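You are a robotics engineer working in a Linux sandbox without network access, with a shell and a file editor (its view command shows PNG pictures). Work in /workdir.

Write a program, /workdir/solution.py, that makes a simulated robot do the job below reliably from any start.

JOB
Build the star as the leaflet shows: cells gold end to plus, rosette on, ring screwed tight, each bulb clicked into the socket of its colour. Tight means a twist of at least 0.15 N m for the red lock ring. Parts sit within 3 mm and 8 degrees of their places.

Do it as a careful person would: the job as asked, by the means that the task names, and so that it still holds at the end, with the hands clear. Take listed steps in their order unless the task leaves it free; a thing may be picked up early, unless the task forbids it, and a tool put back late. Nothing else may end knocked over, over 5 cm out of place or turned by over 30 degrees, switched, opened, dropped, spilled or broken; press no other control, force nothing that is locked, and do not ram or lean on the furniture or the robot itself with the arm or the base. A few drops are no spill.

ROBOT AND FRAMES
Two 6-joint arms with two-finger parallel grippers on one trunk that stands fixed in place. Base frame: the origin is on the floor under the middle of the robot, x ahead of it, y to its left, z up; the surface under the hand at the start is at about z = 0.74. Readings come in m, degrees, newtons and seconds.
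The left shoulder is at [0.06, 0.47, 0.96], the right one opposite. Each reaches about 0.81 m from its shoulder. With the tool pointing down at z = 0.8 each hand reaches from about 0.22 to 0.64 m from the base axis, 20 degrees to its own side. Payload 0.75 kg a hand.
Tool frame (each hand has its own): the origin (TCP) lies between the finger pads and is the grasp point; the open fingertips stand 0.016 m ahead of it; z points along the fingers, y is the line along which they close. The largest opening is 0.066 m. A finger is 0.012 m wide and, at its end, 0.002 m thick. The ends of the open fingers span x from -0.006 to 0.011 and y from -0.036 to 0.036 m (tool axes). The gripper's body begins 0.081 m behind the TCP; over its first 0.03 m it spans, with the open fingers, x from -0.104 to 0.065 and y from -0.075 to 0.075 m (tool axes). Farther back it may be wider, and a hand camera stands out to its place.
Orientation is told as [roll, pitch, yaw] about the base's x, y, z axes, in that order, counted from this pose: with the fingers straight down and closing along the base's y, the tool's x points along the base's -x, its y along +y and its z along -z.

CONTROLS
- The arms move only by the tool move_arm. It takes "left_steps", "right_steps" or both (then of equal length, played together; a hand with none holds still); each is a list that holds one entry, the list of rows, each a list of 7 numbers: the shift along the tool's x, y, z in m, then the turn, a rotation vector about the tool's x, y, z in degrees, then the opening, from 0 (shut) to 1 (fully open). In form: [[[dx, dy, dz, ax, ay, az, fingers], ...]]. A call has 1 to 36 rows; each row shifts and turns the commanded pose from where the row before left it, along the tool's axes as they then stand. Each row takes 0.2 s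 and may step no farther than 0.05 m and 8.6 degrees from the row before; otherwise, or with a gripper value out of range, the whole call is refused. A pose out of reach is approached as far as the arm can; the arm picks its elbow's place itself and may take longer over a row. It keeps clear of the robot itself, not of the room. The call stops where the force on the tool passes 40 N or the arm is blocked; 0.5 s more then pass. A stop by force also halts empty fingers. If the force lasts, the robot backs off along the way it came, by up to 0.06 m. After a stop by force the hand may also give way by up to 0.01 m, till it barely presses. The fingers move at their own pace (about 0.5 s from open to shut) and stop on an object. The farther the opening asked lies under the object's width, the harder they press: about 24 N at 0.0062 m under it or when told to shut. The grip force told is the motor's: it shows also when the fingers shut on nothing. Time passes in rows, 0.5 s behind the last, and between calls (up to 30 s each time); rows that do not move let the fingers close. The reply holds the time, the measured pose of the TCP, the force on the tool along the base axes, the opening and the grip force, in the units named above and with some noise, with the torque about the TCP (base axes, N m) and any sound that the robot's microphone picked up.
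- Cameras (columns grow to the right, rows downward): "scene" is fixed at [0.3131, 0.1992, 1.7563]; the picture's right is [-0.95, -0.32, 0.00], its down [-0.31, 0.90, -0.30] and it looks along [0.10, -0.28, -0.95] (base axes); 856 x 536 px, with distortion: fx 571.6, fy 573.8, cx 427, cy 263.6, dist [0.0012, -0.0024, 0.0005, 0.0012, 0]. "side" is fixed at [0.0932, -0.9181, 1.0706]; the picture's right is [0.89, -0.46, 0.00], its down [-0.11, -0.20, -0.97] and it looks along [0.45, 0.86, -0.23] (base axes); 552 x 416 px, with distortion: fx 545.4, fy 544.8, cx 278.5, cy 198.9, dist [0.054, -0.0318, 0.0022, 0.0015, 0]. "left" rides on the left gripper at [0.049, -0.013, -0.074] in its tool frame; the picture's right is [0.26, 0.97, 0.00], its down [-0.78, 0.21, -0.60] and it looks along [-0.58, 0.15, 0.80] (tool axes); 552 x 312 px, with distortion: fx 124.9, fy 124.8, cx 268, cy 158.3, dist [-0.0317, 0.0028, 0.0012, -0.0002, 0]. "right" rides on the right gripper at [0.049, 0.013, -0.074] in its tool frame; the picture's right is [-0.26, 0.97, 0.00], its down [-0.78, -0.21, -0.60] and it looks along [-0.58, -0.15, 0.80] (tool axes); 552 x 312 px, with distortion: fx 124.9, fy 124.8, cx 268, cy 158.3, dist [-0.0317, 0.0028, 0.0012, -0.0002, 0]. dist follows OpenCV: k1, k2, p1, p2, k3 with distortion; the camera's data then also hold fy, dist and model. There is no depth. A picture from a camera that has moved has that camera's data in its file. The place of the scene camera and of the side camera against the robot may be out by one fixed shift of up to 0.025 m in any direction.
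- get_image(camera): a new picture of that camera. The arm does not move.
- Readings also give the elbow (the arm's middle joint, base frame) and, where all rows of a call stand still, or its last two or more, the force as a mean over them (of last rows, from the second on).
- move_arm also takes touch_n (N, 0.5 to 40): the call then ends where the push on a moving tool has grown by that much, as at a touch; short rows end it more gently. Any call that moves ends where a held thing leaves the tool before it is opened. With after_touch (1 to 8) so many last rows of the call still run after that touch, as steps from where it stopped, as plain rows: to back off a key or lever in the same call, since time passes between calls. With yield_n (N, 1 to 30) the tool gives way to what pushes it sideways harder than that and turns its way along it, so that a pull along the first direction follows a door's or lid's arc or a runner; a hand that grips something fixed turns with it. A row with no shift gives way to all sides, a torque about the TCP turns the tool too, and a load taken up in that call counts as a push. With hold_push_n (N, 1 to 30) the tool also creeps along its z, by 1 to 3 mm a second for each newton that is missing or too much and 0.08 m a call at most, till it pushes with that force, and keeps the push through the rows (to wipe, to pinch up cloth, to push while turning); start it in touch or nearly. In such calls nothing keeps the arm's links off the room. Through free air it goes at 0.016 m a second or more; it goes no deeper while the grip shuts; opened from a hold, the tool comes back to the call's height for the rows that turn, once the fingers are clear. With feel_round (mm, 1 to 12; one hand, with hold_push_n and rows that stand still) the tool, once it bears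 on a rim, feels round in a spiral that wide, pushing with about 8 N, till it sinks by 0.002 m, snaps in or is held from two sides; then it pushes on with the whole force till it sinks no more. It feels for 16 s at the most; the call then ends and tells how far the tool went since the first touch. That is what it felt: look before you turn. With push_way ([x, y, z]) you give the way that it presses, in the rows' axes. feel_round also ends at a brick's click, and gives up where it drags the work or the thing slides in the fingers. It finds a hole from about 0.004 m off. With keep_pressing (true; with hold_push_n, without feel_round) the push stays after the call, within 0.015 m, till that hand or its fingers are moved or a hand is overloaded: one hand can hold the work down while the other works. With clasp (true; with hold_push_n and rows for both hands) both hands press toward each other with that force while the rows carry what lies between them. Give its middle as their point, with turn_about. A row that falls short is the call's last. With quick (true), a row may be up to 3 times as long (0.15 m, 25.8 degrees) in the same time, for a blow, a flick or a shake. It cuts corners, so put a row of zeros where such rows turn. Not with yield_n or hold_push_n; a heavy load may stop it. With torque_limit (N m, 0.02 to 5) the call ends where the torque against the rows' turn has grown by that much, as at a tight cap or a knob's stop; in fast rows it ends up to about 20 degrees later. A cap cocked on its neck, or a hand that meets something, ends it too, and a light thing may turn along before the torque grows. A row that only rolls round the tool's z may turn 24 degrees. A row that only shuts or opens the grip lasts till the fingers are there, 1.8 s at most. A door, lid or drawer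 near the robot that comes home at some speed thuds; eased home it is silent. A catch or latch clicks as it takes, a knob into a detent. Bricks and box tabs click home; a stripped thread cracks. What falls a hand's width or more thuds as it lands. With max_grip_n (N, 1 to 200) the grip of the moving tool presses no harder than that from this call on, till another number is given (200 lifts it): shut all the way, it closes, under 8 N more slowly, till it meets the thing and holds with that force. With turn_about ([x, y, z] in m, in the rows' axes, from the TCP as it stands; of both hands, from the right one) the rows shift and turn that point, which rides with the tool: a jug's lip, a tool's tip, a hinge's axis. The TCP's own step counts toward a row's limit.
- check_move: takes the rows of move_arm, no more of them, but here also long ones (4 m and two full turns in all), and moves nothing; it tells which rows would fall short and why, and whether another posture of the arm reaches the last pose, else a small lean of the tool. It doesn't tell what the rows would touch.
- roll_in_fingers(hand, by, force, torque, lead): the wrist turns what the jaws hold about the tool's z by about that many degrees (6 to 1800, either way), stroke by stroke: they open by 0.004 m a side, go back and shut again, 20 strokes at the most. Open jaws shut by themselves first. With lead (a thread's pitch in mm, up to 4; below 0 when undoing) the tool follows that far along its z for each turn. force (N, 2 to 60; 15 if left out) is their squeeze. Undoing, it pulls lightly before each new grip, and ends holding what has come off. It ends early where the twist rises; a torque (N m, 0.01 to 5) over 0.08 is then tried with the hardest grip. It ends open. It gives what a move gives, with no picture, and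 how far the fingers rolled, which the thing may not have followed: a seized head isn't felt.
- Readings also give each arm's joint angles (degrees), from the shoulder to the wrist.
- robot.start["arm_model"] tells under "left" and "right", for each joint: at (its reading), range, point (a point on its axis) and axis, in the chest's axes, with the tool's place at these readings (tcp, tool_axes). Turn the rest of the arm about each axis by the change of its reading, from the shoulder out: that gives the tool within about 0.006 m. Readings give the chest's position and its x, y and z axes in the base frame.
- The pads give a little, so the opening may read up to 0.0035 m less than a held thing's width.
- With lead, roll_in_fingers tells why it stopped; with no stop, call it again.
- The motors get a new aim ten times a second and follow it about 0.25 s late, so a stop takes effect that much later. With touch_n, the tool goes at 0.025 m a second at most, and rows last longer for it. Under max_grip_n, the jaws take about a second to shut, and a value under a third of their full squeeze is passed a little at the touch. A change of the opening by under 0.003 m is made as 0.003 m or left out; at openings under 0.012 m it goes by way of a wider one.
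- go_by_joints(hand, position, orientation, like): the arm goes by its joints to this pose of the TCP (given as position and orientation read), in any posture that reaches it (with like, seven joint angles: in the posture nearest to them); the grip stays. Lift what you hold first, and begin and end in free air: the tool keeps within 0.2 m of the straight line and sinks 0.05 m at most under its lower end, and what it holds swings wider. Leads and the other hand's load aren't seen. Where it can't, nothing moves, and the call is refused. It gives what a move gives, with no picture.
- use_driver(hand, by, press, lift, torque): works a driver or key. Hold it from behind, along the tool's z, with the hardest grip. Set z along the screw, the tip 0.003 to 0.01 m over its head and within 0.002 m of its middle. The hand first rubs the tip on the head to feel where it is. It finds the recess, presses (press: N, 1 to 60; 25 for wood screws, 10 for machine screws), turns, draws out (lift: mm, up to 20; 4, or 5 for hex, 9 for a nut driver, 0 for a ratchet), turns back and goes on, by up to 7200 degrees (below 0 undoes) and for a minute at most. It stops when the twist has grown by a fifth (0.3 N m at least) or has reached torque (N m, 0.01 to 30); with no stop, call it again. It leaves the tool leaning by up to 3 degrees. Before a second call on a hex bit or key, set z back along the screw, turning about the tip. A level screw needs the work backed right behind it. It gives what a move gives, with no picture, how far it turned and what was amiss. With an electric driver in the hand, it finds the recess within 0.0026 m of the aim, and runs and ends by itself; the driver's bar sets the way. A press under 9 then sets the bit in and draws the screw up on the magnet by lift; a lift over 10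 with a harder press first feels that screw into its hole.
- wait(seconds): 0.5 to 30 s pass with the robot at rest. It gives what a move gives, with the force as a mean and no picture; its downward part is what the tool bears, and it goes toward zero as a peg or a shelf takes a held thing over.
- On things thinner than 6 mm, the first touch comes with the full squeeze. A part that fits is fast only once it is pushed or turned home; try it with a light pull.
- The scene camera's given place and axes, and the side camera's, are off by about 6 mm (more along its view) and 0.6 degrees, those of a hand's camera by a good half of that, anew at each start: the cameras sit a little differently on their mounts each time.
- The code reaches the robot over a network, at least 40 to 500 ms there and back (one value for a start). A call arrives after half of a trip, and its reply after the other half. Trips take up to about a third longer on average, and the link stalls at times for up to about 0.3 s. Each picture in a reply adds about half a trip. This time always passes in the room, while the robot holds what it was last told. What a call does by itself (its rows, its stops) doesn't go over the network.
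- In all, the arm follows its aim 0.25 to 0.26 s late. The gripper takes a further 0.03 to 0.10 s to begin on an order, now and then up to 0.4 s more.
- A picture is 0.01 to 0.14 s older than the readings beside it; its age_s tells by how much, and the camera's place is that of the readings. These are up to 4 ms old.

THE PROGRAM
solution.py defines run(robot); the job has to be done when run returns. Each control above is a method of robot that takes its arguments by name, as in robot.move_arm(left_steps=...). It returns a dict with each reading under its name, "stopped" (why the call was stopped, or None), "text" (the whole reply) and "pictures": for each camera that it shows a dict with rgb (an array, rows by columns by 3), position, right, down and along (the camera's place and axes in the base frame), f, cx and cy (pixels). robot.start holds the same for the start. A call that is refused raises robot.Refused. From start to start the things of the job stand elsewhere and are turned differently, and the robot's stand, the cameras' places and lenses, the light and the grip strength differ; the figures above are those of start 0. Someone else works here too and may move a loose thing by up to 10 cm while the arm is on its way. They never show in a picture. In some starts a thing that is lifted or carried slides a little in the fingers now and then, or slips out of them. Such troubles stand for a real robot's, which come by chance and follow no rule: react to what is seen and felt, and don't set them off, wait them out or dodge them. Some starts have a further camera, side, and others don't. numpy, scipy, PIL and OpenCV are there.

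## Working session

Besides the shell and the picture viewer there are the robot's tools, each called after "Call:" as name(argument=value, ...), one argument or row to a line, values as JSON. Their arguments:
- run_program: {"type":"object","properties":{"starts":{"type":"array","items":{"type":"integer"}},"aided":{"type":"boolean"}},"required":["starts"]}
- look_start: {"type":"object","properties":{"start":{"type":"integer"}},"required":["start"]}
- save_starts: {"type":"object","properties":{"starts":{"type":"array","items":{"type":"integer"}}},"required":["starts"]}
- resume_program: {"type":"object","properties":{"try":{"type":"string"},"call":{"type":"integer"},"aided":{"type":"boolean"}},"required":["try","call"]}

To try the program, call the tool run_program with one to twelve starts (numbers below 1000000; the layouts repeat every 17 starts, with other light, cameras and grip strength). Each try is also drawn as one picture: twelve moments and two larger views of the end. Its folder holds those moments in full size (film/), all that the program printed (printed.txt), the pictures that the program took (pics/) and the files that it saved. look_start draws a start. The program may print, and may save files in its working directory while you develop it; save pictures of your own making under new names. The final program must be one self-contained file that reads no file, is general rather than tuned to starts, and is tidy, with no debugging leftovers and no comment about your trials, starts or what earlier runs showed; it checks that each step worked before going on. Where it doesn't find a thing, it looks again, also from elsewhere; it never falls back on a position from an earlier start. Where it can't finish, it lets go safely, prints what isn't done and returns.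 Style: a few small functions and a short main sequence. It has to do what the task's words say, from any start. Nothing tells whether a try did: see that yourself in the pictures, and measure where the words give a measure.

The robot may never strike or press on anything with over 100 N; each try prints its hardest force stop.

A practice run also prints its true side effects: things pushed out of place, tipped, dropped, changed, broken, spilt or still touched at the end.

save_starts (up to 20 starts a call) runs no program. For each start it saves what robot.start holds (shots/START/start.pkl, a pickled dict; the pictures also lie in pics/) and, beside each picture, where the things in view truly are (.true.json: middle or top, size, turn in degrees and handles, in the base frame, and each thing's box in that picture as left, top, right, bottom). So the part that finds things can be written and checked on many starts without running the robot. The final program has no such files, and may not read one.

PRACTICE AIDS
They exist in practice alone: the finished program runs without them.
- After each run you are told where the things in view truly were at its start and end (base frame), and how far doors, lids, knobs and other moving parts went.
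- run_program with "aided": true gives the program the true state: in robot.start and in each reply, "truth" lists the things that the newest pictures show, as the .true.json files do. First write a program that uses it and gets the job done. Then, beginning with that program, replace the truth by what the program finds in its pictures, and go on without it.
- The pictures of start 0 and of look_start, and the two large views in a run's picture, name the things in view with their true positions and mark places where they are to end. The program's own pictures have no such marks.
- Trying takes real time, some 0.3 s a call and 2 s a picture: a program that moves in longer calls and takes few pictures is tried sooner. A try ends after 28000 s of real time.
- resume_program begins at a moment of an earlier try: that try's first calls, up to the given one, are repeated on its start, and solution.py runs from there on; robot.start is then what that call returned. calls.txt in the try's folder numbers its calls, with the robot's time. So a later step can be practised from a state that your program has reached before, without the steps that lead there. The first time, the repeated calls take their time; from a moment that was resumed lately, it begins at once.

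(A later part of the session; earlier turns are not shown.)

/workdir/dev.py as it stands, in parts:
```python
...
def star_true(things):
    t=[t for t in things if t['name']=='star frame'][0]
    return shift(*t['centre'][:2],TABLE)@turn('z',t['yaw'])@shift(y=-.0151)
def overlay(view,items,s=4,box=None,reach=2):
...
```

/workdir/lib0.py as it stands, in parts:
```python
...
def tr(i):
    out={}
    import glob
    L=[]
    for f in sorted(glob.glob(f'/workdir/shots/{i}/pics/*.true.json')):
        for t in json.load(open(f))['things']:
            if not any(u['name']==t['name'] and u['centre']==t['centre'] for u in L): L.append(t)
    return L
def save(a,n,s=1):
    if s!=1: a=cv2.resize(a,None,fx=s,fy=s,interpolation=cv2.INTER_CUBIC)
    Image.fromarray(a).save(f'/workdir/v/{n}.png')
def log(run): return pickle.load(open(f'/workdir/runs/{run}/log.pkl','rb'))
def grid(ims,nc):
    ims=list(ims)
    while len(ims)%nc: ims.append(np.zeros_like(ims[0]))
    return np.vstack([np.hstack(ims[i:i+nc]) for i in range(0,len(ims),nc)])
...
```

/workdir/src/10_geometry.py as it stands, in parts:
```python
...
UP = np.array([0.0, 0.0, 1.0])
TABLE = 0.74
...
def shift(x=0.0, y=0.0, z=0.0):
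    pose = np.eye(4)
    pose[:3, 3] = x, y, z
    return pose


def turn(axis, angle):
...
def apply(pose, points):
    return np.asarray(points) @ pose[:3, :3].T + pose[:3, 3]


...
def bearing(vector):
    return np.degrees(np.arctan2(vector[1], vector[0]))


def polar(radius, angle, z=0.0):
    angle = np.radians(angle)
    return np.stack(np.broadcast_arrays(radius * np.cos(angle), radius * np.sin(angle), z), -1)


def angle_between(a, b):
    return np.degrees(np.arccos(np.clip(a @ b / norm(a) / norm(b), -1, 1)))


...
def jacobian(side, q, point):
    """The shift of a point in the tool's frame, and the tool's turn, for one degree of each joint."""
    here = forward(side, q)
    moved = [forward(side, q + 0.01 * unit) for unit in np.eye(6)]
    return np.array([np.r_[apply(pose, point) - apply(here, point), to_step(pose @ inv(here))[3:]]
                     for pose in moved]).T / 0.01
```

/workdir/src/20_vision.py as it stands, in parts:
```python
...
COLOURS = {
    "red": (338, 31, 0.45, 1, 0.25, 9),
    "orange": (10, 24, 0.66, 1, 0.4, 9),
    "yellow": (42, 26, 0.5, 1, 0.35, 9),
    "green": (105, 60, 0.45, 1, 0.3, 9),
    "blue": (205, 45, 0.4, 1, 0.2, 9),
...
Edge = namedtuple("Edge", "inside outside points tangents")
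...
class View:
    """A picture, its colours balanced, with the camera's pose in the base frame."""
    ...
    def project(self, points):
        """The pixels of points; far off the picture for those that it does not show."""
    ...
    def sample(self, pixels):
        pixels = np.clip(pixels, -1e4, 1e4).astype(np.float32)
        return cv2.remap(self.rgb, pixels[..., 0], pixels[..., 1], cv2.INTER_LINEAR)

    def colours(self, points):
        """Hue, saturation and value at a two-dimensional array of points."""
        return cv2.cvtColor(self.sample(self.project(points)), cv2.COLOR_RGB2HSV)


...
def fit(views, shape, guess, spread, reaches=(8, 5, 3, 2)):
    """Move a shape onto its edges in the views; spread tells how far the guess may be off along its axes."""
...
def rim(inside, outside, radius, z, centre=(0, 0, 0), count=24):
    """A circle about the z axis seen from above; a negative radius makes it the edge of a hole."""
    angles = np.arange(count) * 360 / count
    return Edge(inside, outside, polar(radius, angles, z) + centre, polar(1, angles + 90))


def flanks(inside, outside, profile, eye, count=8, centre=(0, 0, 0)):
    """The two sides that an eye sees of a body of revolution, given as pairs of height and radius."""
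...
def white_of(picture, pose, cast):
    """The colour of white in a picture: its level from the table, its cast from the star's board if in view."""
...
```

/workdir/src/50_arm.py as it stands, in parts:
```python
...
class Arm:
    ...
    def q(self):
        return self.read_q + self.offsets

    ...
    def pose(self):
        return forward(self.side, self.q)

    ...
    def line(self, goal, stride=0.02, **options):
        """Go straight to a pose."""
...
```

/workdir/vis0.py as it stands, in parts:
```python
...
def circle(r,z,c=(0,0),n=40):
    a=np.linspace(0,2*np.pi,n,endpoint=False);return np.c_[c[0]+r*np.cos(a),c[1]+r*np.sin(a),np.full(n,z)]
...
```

Call:
run_program(
  starts=[19],
  aided=true,
)

```text
start 19: the program ran to its end; ended at 238 s after 220 calls; force stops 0; side effects: none; picture: runs/009_start19/film.png
truly, at the start (base frame, m): star frame middle [0.528, -0.041, 0.771], turned 180.0 degrees; gold rosette middle [0.661, 0.192, 0.746], turned -178.0 degrees; green bulb middle [0.599, -0.23, 0.751], turned 163.0 degrees; white bulb middle [0.677, -0.239, 0.751], turned 96.0 degrees; red bulb middle [0.328, -0.367, 0.751], turned -58.0 degrees; orange bulb middle [0.395, -0.236, 0.751], turned -145.0 degrees; blue bulb middle [0.298, -0.248, 0.751], turned 14.0 degrees; yellow bulb middle [0.634, -0.343, 0.751], turned -95.0 degrees; penlight cell middle [0.28, 0.167, 0.747], turned -33.0 degrees; penlight cell middle [0.496, 0.155, 0.753], turned -98.0 degrees; red lock ring middle [0.562, 0.36, 0.746], turned -111.0 degrees; cell rest middle [0.473, 0.159, 0.744], turned -98.0 degrees; bulb holder middle [0.51, -0.35, 0.749], turned -90.0 degrees
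truly, at the end (base frame, m): star frame middle [0.528, -0.041, 0.771], turned 180.0 degrees; gold rosette middle [0.661, 0.192, 0.746], turned -178.0 degrees; green bulb middle [0.599, -0.23, 0.751], turned 163.0 degrees; white bulb middle [0.677, -0.239, 0.751], turned 96.0 degrees; red bulb middle [0.328, -0.367, 0.751], turned -58.0 degrees; orange bulb middle [0.395, -0.236, 0.751], turned -145.0 degrees; blue bulb middle [0.298, -0.248, 0.751], turned 14.0 degrees; yellow bulb middle [0.634, -0.343, 0.751], turned -95.0 degrees; penlight cell middle [0.28, 0.167, 0.747], turned -33.0 degrees; penlight cell middle [0.496, 0.155, 0.753], turned -98.0 degrees; red lock ring middle [0.562, 0.36, 0.746], turned -111.0 degrees; bulb holder middle [0.51, -0.35, 0.749], turned -90.0 degrees; cell rest middle [0.473, 0.159, 0.744], turned -98.0 degrees
```

```bash
cd /workdir && cat > t.py <<'EOF'
from dev import *
D=log('009_start19')['D']
for h in('left','right'):
    E=[d for d in D if d['h']==h]
    for tag in dict.fromkeys(d['tag'] for d in E):
        if tag=='pre':continue
        R=[d for d in E if d['tag']==tag]
        a=np.array([d['aims'][-1] for d in R]);q=np.array([d['q'] for d in R]);e=q-a
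        J=jacobian(h,q[0],np.zeros(3));c=(e-e.mean(0))@J.T*[1e3,1e3,1e3,1,1,1]
        print(h,tag.ljust(6),'mean',e.mean(0),'cart sd',c.std(0),'diff sd',np.diff(c,axis=0).std(0)/1.41)
EOF
python3 t.py
```

```text
left tiny+  mean [ 0.14  0.12  0.74 -0.16 -0.23  0.18] cart sd [0.3  0.09 0.15 0.01 0.02 0.  ] diff sd [0.05 0.03 0.05 0.   0.01 0.  ]
left tiny-  mean [ 0.23  2.38 -0.17  0.24  0.28  0.36] cart sd [0.27 0.05 0.11 0.04 0.02 0.02] diff sd [0.05 0.03 0.04 0.02 0.01 0.01]
left s02+   mean [ 0.05  0.05  0.75 -0.2  -0.35  0.14] cart sd [0.41 0.27 0.27 0.04 0.02 0.02] diff sd [0.18 0.09 0.09 0.01 0.02 0.01]
left s02-   mean [ 0.15  2.1  -0.01  0.19  0.13  0.09] cart sd [0.25 0.24 0.26 0.02 0.03 0.03] diff sd [0.1  0.19 0.08 0.02 0.02 0.01]
left s08+   mean [-0.08 -0.03  0.96 -0.08 -0.46 -0.11] cart sd [0.22 0.35 0.33 0.07 0.08 0.08] diff sd [0.17 0.31 0.31 0.06 0.04 0.03]
left s08-   mean [ 0.04  2.3  -0.2   0.25  0.49  0.12] cart sd [0.44 0.33 0.23 0.16 0.1  0.03] diff sd [0.27 0.33 0.2  0.12 0.08 0.04]
left s3+    mean [-0.16 -0.16  1.19 -0.12 -0.48 -0.23] cart sd [0.46 0.19 0.52 0.11 0.11 0.11] diff sd [0.4  0.2  0.37 0.14 0.1  0.11]
left s3-    mean [ 0.01  2.27 -0.08  0.18  0.24  0.11] cart sd [0.36 0.34 0.53 0.11 0.14 0.11] diff sd [0.37 0.36 0.34 0.1  0.14 0.11]
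left s1+    mean [-0.11  0.14  0.76 -0.27 -0.16 -0.09] cart sd [0.45 0.32 0.53 0.07 0.08 0.14] diff sd [0.24 0.32 0.48 0.06 0.08 0.15]
left s1-    mean [ 0.09  2.4  -0.27  0.2   0.45  0.17] cart sd [0.48 0.24 0.77 0.08 0.09 0.14] diff sd [0.47 0.24 0.31 0.06 0.09 0.17]
left m+     mean [-0.14 -0.02  1.   -0.08 -0.38 -0.14] cart sd [0.54 0.61 0.48 0.14 0.14 0.13] diff sd [0.36 0.57 0.52 0.17 0.17 0.16]
left m-     mean [ 0.05  2.21 -0.06  0.2   0.32  0.01] cart sd [0.34 0.63 0.47 0.13 0.12 0.16] diff sd [0.29 0.63 0.36 0.12 0.13 0.18]
left mt+    mean [-0.15  0.02  0.88 -0.19 -0.13 -0.17] cart sd [0.35 0.5  0.42 0.06 0.08 0.16] diff sd [0.37 0.49 0.29 0.07 0.07 0.18]
left mt-    mean [ 0.11  2.2  -0.03  0.2   0.36  0.16] cart sd [0.49 0.34 0.55 0.12 0.11 0.15] diff sd [0.47 0.25 0.52 0.11 0.11 0.17]
left mtt+   mean [-0.12  0.05  0.94 -0.15 -0.25 -0.22] cart sd [0.45 0.29 0.78 0.1  0.09 0.14] diff sd [0.44 0.25 0.45 0.08 0.09 0.16]
left mtt-   mean [ 0.16  2.17 -0.09  0.15  0.36  0.19] cart sd [0.38 0.54 0.92 0.17 0.11 0.15] diff sd [0.3  0.66 0.4  0.1  0.08 0.17]
left mz+    mean [-0.11  0.08  0.89 -0.12 -0.29 -0.15] cart sd [0.52 0.64 0.55 0.05 0.07 0.15] diff sd [0.41 0.38 0.4  0.05 0.04 0.19]
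left mz-    mean [0.18 2.17 0.06 0.23 0.15 0.18] cart sd [0.4  0.59 0.45 0.14 0.07 0.12] diff sd [0.31 0.37 0.22 0.13 0.07 0.16]
left rep+   mean [-0.07 -0.09  1.07 -0.15 -0.39 -0.06] cart sd [0.31 0.4  0.46 0.08 0.08 0.16] diff sd [0.33 0.36 0.56 0.08 0.07 0.17]
left rep-   mean [ 0.1   2.22 -0.15  0.36  0.33  0.11] cart sd [0.28 0.57 0.38 0.08 0.06 0.15] diff sd [0.28 0.68 0.45 0.09 0.08 0.15]
right tiny+  mean [-0.11 -0.03  0.78 -0.23 -0.15 -0.11] cart sd [0.28 0.27 0.3  0.03 0.04 0.01] diff sd [0.04 0.02 0.07 0.01 0.01 0.  ]
right tiny-  mean [ 0.03  2.21 -0.19  0.11  0.37 -0.16] cart sd [0.19 0.23 0.16 0.02 0.03 0.03] diff sd [0.04 0.03 0.07 0.01 0.01 0.01]
right s02+   mean [-0.12  0.12  0.89 -0.2  -0.42 -0.26] cart sd [0.57 0.2  0.26 0.02 0.06 0.02] diff sd [0.18 0.12 0.12 0.02 0.01 0.02]
right s02-   mean [ 0.06  2.03 -0.15  0.16  0.53 -0.01] cart sd [0.21 0.19 0.23 0.04 0.04 0.02] diff sd [0.12 0.15 0.1  0.01 0.03 0.01]
right s08+   mean [-0.17  0.03  0.98 -0.22 -0.37 -0.25] cart sd [0.28 0.29 0.36 0.06 0.09 0.08] diff sd [0.15 0.28 0.31 0.03 0.08 0.03]
right s08-   mean [ 0.11  2.08 -0.05  0.25  0.21  0.17] cart sd [0.17 0.37 0.24 0.13 0.18 0.05] diff sd [0.09 0.31 0.23 0.04 0.14 0.02]
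right s3+    mean [-0.03  0.06  0.93 -0.29 -0.15 -0.06] cart sd [0.43 0.3  0.25 0.08 0.1  0.09] diff sd [0.34 0.35 0.21 0.07 0.09 0.07]
right s3-    mean [ 0.19  2.25 -0.26  0.15  0.4   0.24] cart sd [0.2  0.4  0.29 0.12 0.13 0.12] diff sd [0.2  0.37 0.36 0.11 0.11 0.11]
right s1+    mean [-0.16 -0.06  1.18 -0.11 -0.36 -0.23] cart sd [0.46 0.31 0.59 0.1  0.08 0.15] diff sd [0.25 0.31 0.5  0.09 0.08 0.16]
right s1-    mean [ 0.17  2.23 -0.18  0.25  0.52  0.15] cart sd [0.38 0.54 0.61 0.14 0.1  0.13] diff sd [0.19 0.52 0.34 0.15 0.11 0.17]
right m+     mean [-0.06  0.06  0.93 -0.22 -0.08 -0.07] cart sd [0.54 0.38 0.44 0.15 0.05 0.14] diff sd [0.58 0.49 0.46 0.19 0.04 0.13]
right m-     mean [ 0.32  2.26 -0.2   0.11  0.45  0.38] cart sd [0.3  0.68 0.5  0.09 0.12 0.12] diff sd [0.33 0.47 0.31 0.08 0.13 0.13]
right mt+    mean [ 0.08  0.17  0.84 -0.13 -0.14 -0.02] cart sd [0.22 0.22 0.37 0.1  0.12 0.13] diff sd [0.23 0.27 0.37 0.08 0.13 0.16]
right mt-    mean [ 0.38  2.31 -0.22  0.19  0.45  0.38] cart sd [0.32 0.31 0.54 0.12 0.13 0.14] diff sd [0.36 0.34 0.35 0.14 0.12 0.17]
right mtt+   mean [ 0.13  0.15  0.94 -0.15 -0.29  0.02] cart sd [0.46 0.35 0.3  0.1  0.14 0.15] diff sd [0.36 0.34 0.28 0.06 0.11 0.19]
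right mtt-   mean [ 0.4   2.41 -0.28  0.15  0.42  0.42] cart sd [0.45 0.59 0.61 0.12 0.13 0.14] diff sd [0.36 0.56 0.29 0.15 0.12 0.17]
right mz+    mean [ 0.12  0.2   0.71 -0.08 -0.1   0.06] cart sd [0.4  0.41 0.3  0.08 0.13 0.13] diff sd [0.42 0.28 0.4  0.08 0.12 0.16]
right mz-    mean [ 0.41  2.35 -0.34  0.14  0.54  0.47] cart sd [0.51 0.59 0.79 0.16 0.14 0.13] diff sd [0.37 0.56 0.42 0.17 0.09 0.17]
right rep+   mean [ 0.03 -0.03  0.98 -0.08 -0.19 -0.07] cart sd [0.32 0.34 0.64 0.06 0.08 0.14] diff sd [0.31 0.27 0.69 0.06 0.08 0.17]
right rep-   mean [ 0.3   2.26 -0.44  0.29  0.64  0.27] cart sd [0.38 0.4  0.62 0.09 0.1  0.09] diff sd [0.43 0.38 0.68 0.09 0.11 0.1 ]
```

```bash
cd /workdir
cat > t.py <<'EOF'
from dev import *
def arc(inside,outside,radius,z,eye,way,end=False,count=5):
    far=end and (eye[2]-z)*way<0
    angles=bearing(eye)+180*far+np.linspace(-45,45,count)
    return Edge(inside,outside,polar(radius,angles,z),polar(-way if far else way,angles+90))
GL=[(-.009,.0085),(-.005,.0107),(0,.0115),(.007,.0108),(.014,.0088),(.021,.0058),(.026,.003)]
def bulb_shape(c):
    return lambda eye:[flanks(c,'any',GL,eye,12),flanks('dark green','any',[(-.019,.0085),(-.011,.0085)],eye,3),flanks('gold','any',[(-.031,.005),(-.023,.005)],eye,3),
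       arc(c,'dark green',.0085,-.010,eye,1),arc('gold','any',.0045,-.033,eye,1,True,3)]
def cell_shape(eye):
    return [flanks('black','any',[(-.024,.007),(.007,.007)],eye,8),flanks('gold','any',[(.009,.007),(.023,.007)],eye,4),arc('gold','black',.007,.008,eye,1),arc('black','any',.007,-.025,eye,1,True),arc('gold','any',.007,.024,eye,-1,True)]
def view(v): return View(v['pic'],v['pose'],white_of(v['pic'],v['pose'],v['cast']))
def lying(p,yaw,dip=0): return shift(*p)@turn('z',yaw)@turn('y',90+dip)
def unwrap(V,pose,s=10):
    eye=apply(inv(pose),V.pose[:3,3]);z,r=np.meshgrid(np.arange(-40,36,1/s)*1e-3,np.arange(-15,15,1/s)*1e-3)
    sw=np.degrees(np.arccos(np.abs(r)/norm(eye[:2])))
    P=polar(np.abs(r),bearing(eye)+np.sign(r+1e-9)*sw,z)
    return V.sample(V.project(apply(pose,P))),eye
ims=[];U={'b':[],'c':[]}
for run in('006_start0','006_start19','006_start11'):
    L=[v for v in log(run)['views'] if v['tag']]
    G={}
    for v in L: G.setdefault(str(v['tag']),[]).append(v)
    for vs in G.values():
        t=vs[0]['tag'];n=t['name'];Vs=[view(v) for v in vs]
        if 'bulb' in n and t['tilt']>45: sh=bulb_shape(n.split()[0]);k='b'
        elif 'cell' in n: sh=cell_shape;k='c'
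        else: continue
        f=max((fit(Vs,sh,lying(t['centre'],t['yaw']+d),(.003,.01,.01,15,8,.01),(12,8,5,3,2)) for d in(0,90,180,270)),key=lambda f:f.count)
        print(n,t['centre'],t['yaw'],t['tilt'],f.pose[:3,3]*1e3,round(bearing(f.pose[:,2])),round(angle_between(f.pose[:3,2],UP),1),f.count,round(f.share,2))
        for V in Vs:
            u,eye=unwrap(V,f.pose)
            if abs(eye[2])<.3*norm(eye[:2]) and f.share>.5: U[k].append(u)
        ims+=[overlay(V,[(sh,f.pose)],3,(100,100)) for V in Vs[:2]]
save(grid(ims[:30],6),'a')
out=[]
for k in 'bc':
    print(len(U[k]))
    for u in [np.mean(U[k],0)]+U[k][:2]:
        im=np.clip(u*300,0,255).astype(np.uint8)
        for x in range(0,760,50): cv2.line(im,(x,0),(x,300),(255,255,255) if x==400 else (90,160,160))
        for y in range(0,300,50): cv2.line(im,(0,y),(760,y),(90,160,160))
        out.append(im)
save(grid([out[i] for i in(0,3,1,4,2,5)],2),'b')
EOF
python3 t.py
```

```text
penlight cell [0.332, 0.161, 0.747] 37.0 0 [328.02 156.69 746.16] 35 92.5 65 0.56
penlight cell [0.388, 0.214, 0.747] 108.0 0 [385.06 209.38 746.04] 110 88.3 55 0.47
green bulb [0.405, -0.199, 0.751] 11.0 95 [ 399.86 -200.66  749.63] 85 98.1 84 0.64
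white bulb [0.593, -0.486, 0.751] 21.0 95 [ 584.08 -490.06  749.17] 98 93.2 96 0.73
red bulb [0.423, -0.294, 0.751] -116.0 95 [ 418.01 -299.46  749.6 ] -39 94.5 88 0.67
orange bulb [0.725, -0.36, 0.751] -97.0 95 [ 721.35 -368.07  748.04] -20 95.5 87 0.66
blue bulb [0.346, -0.365, 0.751] -121.0 95 [ 340.73 -370.55  750.21] -44 94.5 103 0.78
yellow bulb [0.692, -0.272, 0.751] -1.0 95 [ 685.79 -276.23  749.36] 76 94.4 98 0.74
penlight cell [0.28, 0.167, 0.747] -33.0 0 [280.99 166.44 746.14] -32 89.5 53 0.45
penlight cell [0.496, 0.155, 0.753] -98.0 4 [496.34 156.16 752.44] -101 86.8 85 0.73
green bulb [0.599, -0.23, 0.751] 163.0 95 [ 599.68 -231.49  752.91] -121 93.5 90 0.68
white bulb [0.677, -0.239, 0.751] 96.0 95 [ 676.57 -238.04  753.66] 173 93.9 84 0.64
red bulb [0.328, -0.367, 0.751] -58.0 95 [ 332.03 -366.54  753.62] 20 95.6 65 0.74
orange bulb [0.395, -0.236, 0.751] -145.0 95 [ 398.58 -238.09  752.21] -70 92.2 87 0.66
blue bulb [0.298, -0.248, 0.751] 14.0 95 [ 299.64 -245.35  752.44] 91 95.2 90 0.68
yellow bulb [0.634, -0.343, 0.751] -95.0 95 [ 638.43 -343.45  753.65] -19 94.2 109 0.83
penlight cell [0.39, -0.044, 0.747] 122.0 0 [382.56 -41.85 744.77] 122 87.7 58 0.5
penlight cell [0.464, 0.316, 0.747] 81.0 140 [452.07 318.6  744.35] 82 87.8 51 0.44
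green bulb [0.647, -0.479, 0.751] -46.0 95 [ 641.77 -475.44  749.86] 31 100.4 88 0.67
white bulb [0.314, -0.362, 0.751] 12.0 95 [ 305.22 -358.67  752.3 ] 90 94.8 49 0.56
red bulb [0.604, -0.178, 0.751] 33.0 95 [ 595.39 -173.45  750.87] 110 93.9 94 0.71
blue bulb [0.391, -0.19, 0.751] -63.0 95 [ 385.47 -187.66  751.66] 15 94.7 98 0.74
yellow bulb [0.304, -0.122, 0.751] -34.0 95 [ 298.19 -119.39  751.99] 42 95.3 94 0.71
17
3
```

View /workdir/v/b.png

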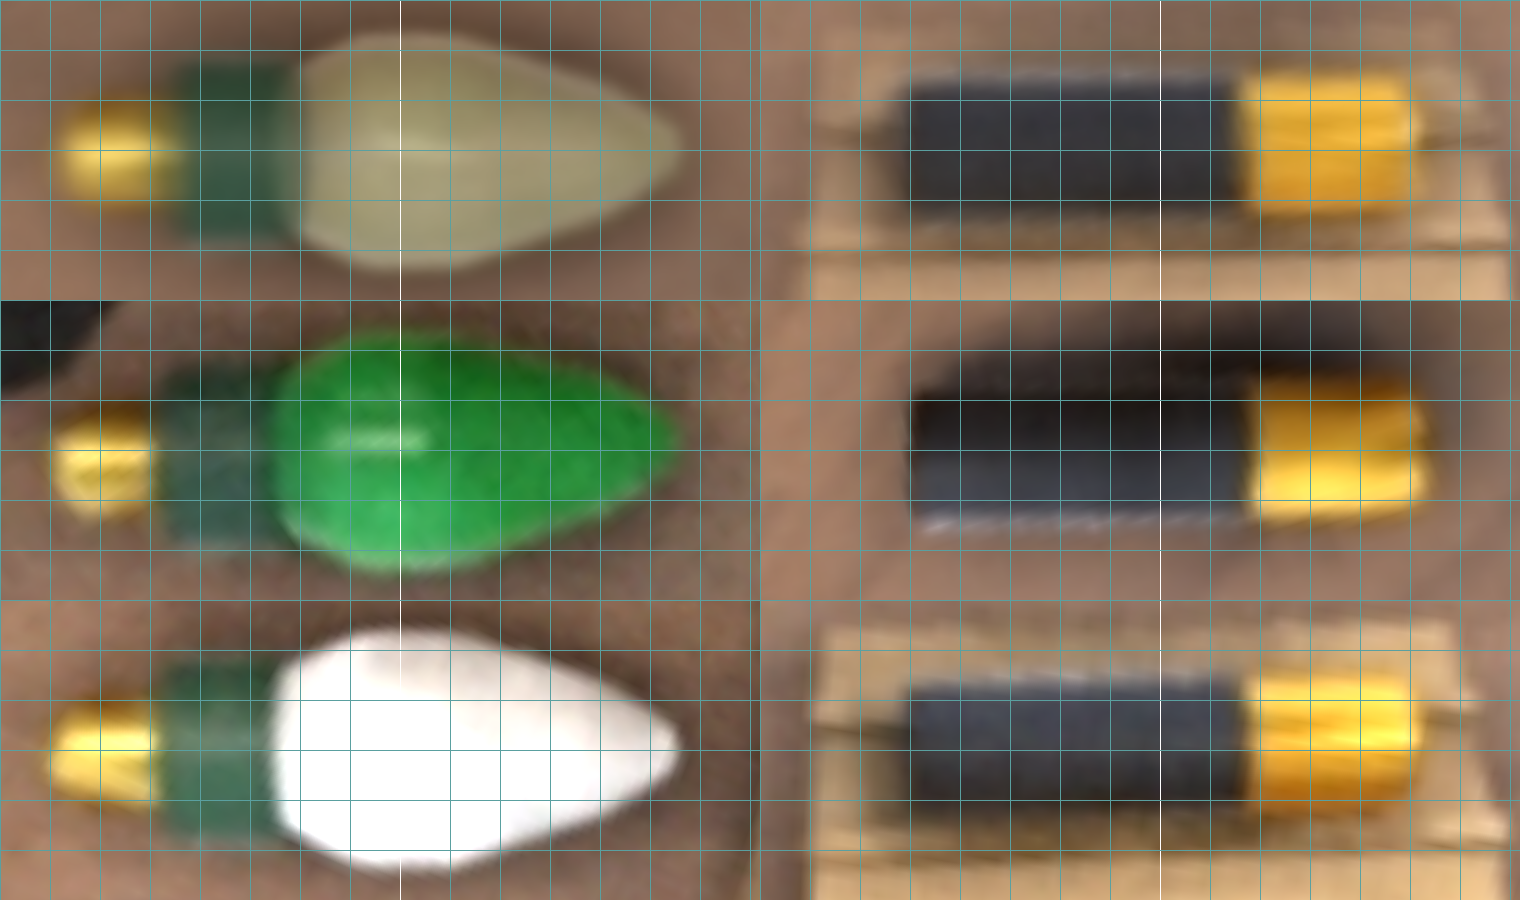

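```bash
cd /workdir && cat > t.py <<'EOF'
from dev import *
def crop(v,w=220,h=160,s=3):
    t=v['tag'];V=View(v['pic'],v['pose'],1.)
    u=V.project(np.array(t['centre']))
    H,W=V.rgb.shape[:2]
    x=int(np.clip(u[0]-w/2,0,W-w));y=int(np.clip(u[1]-h/2,0,H-h))
    return cv2.resize(v['pic']['rgb'][y:y+h,x:x+w],None,fx=s,fy=s,interpolation=cv2.INTER_CUBIC)
ims=[]
for run in('006_start19','006_start11'):
    L=[v for v in log(run)['views'] if v['tag']]
    ims+=[crop(v) for v in L if 'rosette' in v['tag']['name'] or ('bulb' in v['tag']['name'] and v['tag']['tilt']<45) or ('cell' in v['tag']['name'] and v['tag']['centre'][2]>.75)]
print(len(ims))
save(grid(ims[:12],3),'a')
EOF
python3 t.py
```

```text
12
```

View /workdir/v/a.png

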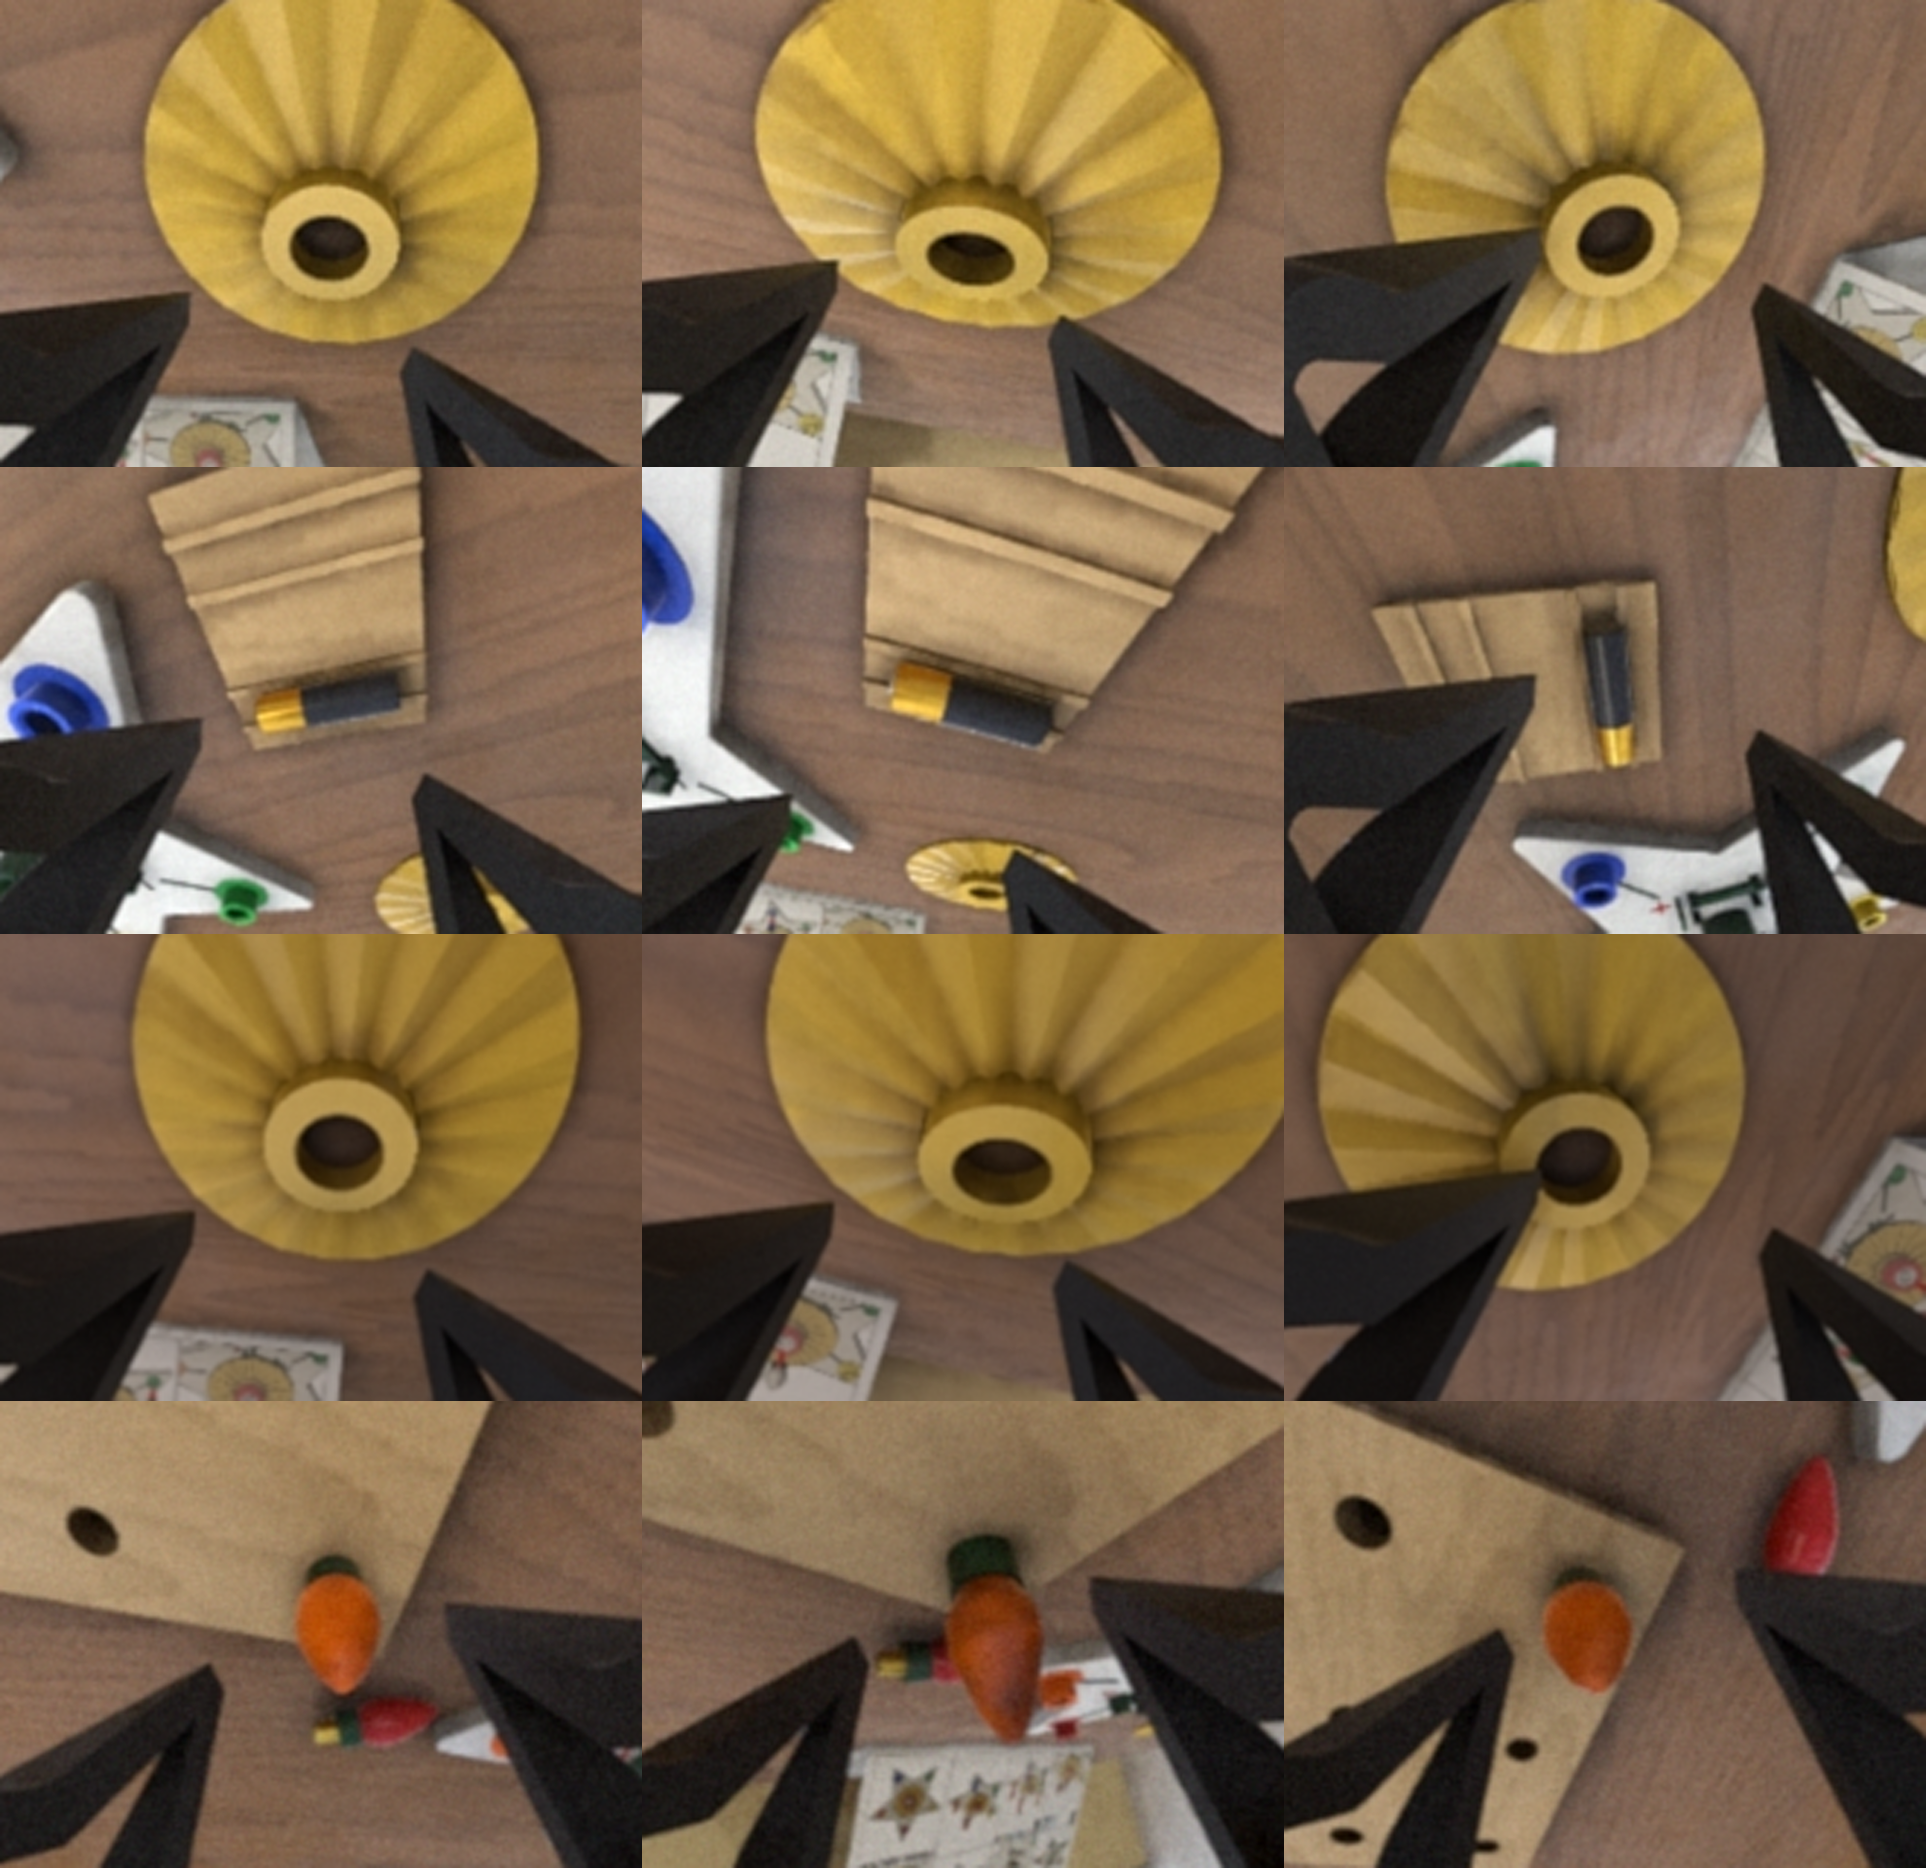

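```bash
cd /workdir && cat > t.py <<'EOF'
from dev import *
def view(v): return View(v['pic'],v['pose'],white_of(v['pic'],v['pose'],v['cast']))
def ortho(V,pose,z,half,n=400):
    x,y=np.meshgrid(np.linspace(-half,half,n),np.linspace(half,-half,n))
    return V.sample(V.project(apply(pose,np.stack([x,y,x*0+z],-1))))
COLOURS['ground']=(0,34,.05,.62,.15,.85)
ims=[]
for run in('006_start19','006_start11','006_start0'):
    L=[v for v in log(run)['views'] if v['tag']]
    for name in('gold rosette','red lock ring'):
        vs=[v for v in L if v['tag']['name']==name]
        if not vs: continue
        t=vs[0]['tag'];Vs=[view(v) for v in vs]
        if 'ros' in name:
            sh=lambda eye:[rim('gold','ground',.061,.002,count=48)]
        else: sh=lambda eye:[rim('red','ground',.02,.013,count=48)]
        f=fit(Vs,sh,shift(*t['centre'][:2],TABLE),(.01,.01,.003,.01,.01,.01),(14,8,5,3,2))
        print(name,t['centre'],f.pose[:3,3]*1e3,f.count)
        for V in Vs:
            o=np.clip(ortho(V,f.pose,.013,.025,300)*300,0,255).astype(np.uint8)
            for r in(10,12,14,20,22): cv2.circle(o,(150,150),r*6,(0,255,255))
            ims.append(o)
            h=V.colours(apply(f.pose,polar(np.array([[.016],[.05]]),np.arange(0,360,10),.013)))
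            print(np.percentile(h[0],[10,50,90],0).T.round(2).tolist(),np.percentile(h[1],[10,50,90],0).T.round(2).tolist()) if V is Vs[0] else 0
save(grid(ims,6),'a')
EOF
python3 t.py
```

```text
gold rosette [0.661, 0.192, 0.746] [660.93 194.74 742.46] 104
[[41.28, 42.04, 43.03], [0.5, 0.51, 0.53], [0.89, 0.92, 0.97]] [[29.68, 41.95, 43.5], [0.48, 0.6, 0.68], [0.51, 0.79, 0.92]]
red lock ring [0.562, 0.36, 0.746] [560.4  361.87 741.31] 103
[[356.4, 357.03, 357.73], [0.62, 0.64, 0.67], [0.89, 0.91, 0.92]] [[21.17, 22.77, 24.31], [0.34, 0.36, 0.41], [0.58, 0.61, 0.64]]
gold rosette [0.681, 0.298, 0.746] [668.94 303.51 742.11] 110
[[42.47, 42.78, 43.41], [0.53, 0.55, 0.56], [0.84, 0.92, 0.94]] [[29.64, 41.92, 43.76], [0.5, 0.62, 0.72], [0.51, 0.79, 0.88]]
red lock ring [0.46, 0.406, 0.746] [446.39 409.5  739.08] 47
[[356.46, 357.18, 357.88], [0.64, 0.7, 0.73], [0.83, 0.85, 0.88]] [[21.1, 22.83, 24.8], [0.35, 0.37, 0.45], [0.53, 0.55, 0.61]]
red lock ring [0.574, 0.287, 0.746] [570.4  283.89 740.29] 102
[[356.13, 356.85, 357.51], [0.61, 0.63, 0.67], [0.86, 0.9, 0.92]] [[22.62, 23.68, 24.78], [0.36, 0.38, 0.43], [0.53, 0.58, 0.62]]
```

View /workdir/v/a.png

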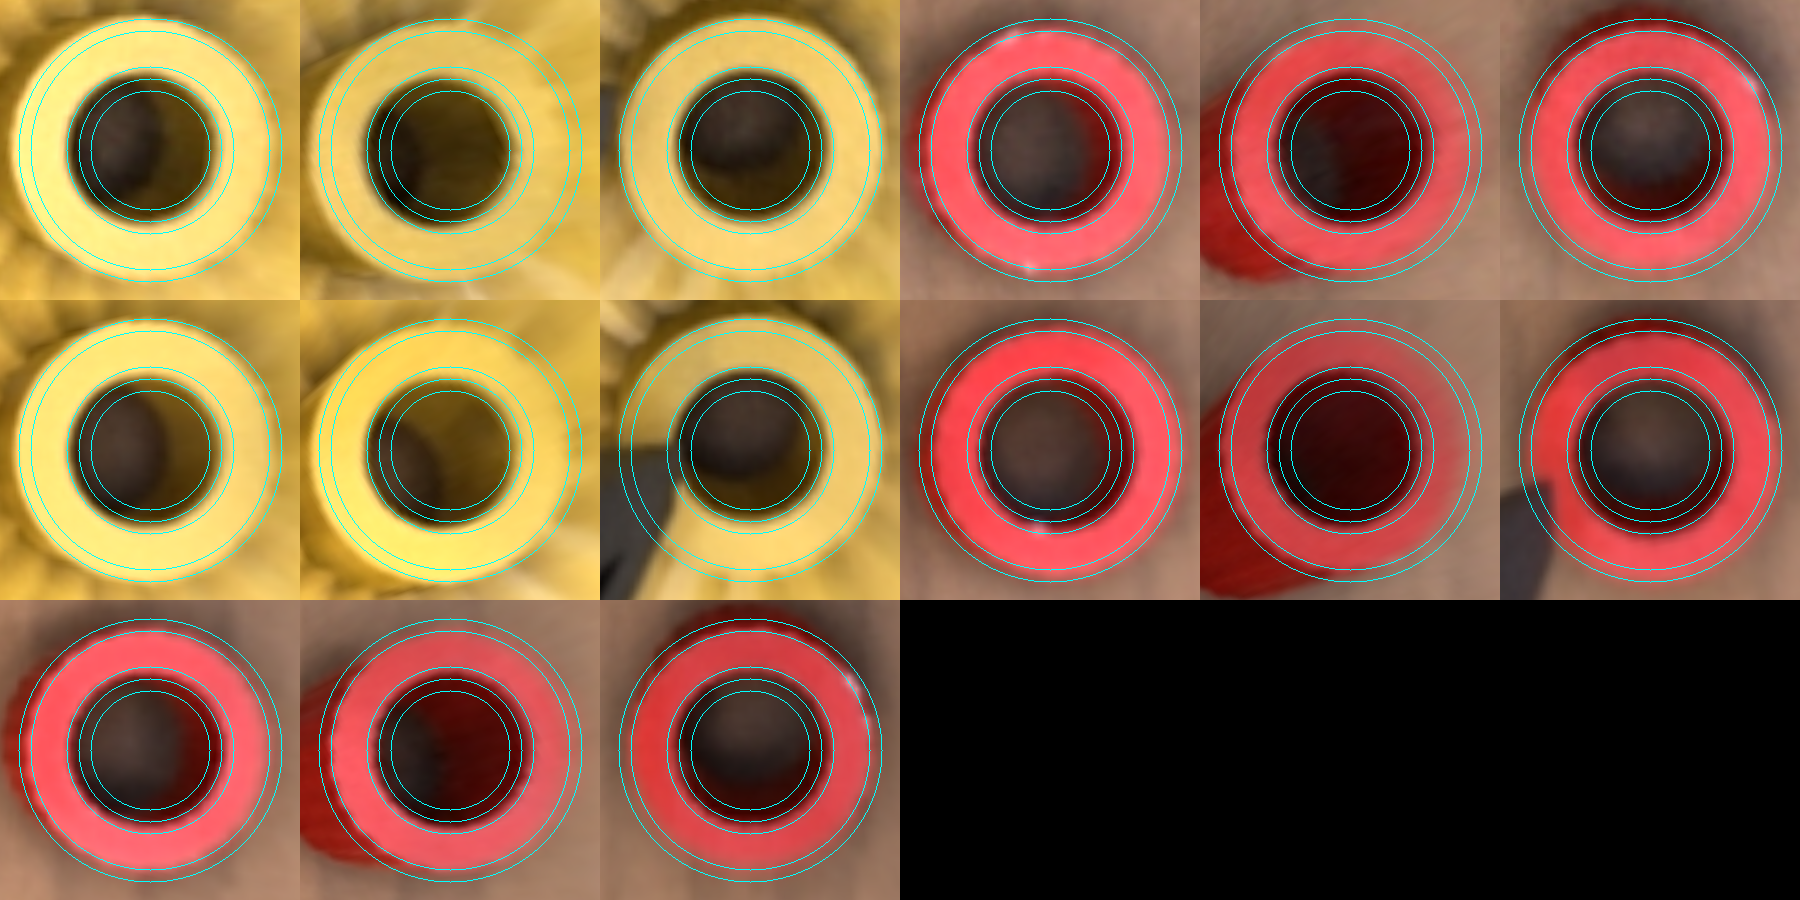

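```bash
cd /workdir && cat > t.py <<'EOF'
from dev import *
def view(v): return View(v['pic'],v['pose'],white_of(v['pic'],v['pose'],v['cast']))
ims=[];U=[]
for run,s in(('006_start19',19),('006_start11',11),('006_start0',0)):
    for v in log(run)['views'][:14]:
        V=view(v);f=fit([V],star_shape,star_true(tr(s)),(.02,.02,.015,5,5,6),(10,7,4,3,2))
        if f.count<150: continue
        eye=apply(inv(f.pose),V.pose[:3,3]);el=90-angle_between(eye-[0,0,.04],UP);d=norm(eye-[0,0,.04])
        r,z=np.meshgrid(np.arange(-30,30,.125)*1e-3,np.arange(70,5,-.125)*1e-3)
        sw=np.degrees(np.arccos(np.clip(np.abs(r)/norm(eye[:2]),0,1)))
        o=V.sample(V.project(apply(f.pose,polar(np.abs(r),bearing(eye)+np.sign(r+1e-9)*sw,z))))
        o=np.clip(np.sqrt(o)*250,0,255).astype(np.uint8)
        for x in range(0,480,40): cv2.line(o,(x,0),(x,520),(0,160,160))
        for y in range(0,520,40): cv2.line(o,(0,y),(480,y),(0,160,160));cv2.putText(o,str(70-y//8),(2,y-2),0,.4,(255,0,0))
        cv2.putText(o,f'el {el:.0f} d {d:.2f} az {bearing(eye):.0f}',(200,20),0,.6,(255,0,0))
        U.append((el,d,o,V,f.pose))
U.sort(key=lambda u:u[0]+100*u[1])
print([(round(u[0]),round(u[1],2)) for u in U])
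save(grid([u[2] for u in U[:8]],4),'a')
EOF
python3 t.py
```

```text
[(39, np.float64(0.21)), (34, np.float64(0.27)), (43, np.float64(0.2)), (51, np.float64(0.17)), (46, np.float64(0.23)), (48, np.float64(0.21)), (47, np.float64(0.23)), (57, np.float64(0.14)), (55, np.float64(0.16)), (50, np.float64(0.23)), (48, np.float64(0.26)), (48, np.float64(0.26)), (53, np.float64(0.22)), (55, np.float64(0.2)), (57, np.float64(0.19)), (52, np.float64(0.24)), (55, np.float64(0.22)), (55, np.float64(0.22)), (60, np.float64(0.2)), (60, np.float64(0.2)), (62, np.float64(0.19)), (61, np.float64(0.22)), (63, np.float64(0.19)), (61, np.float64(0.22)), (60, np.float64(0.23)), (64, np.float64(0.21)), (65, np.float64(0.21)), (74, np.float64(0.19))]
```

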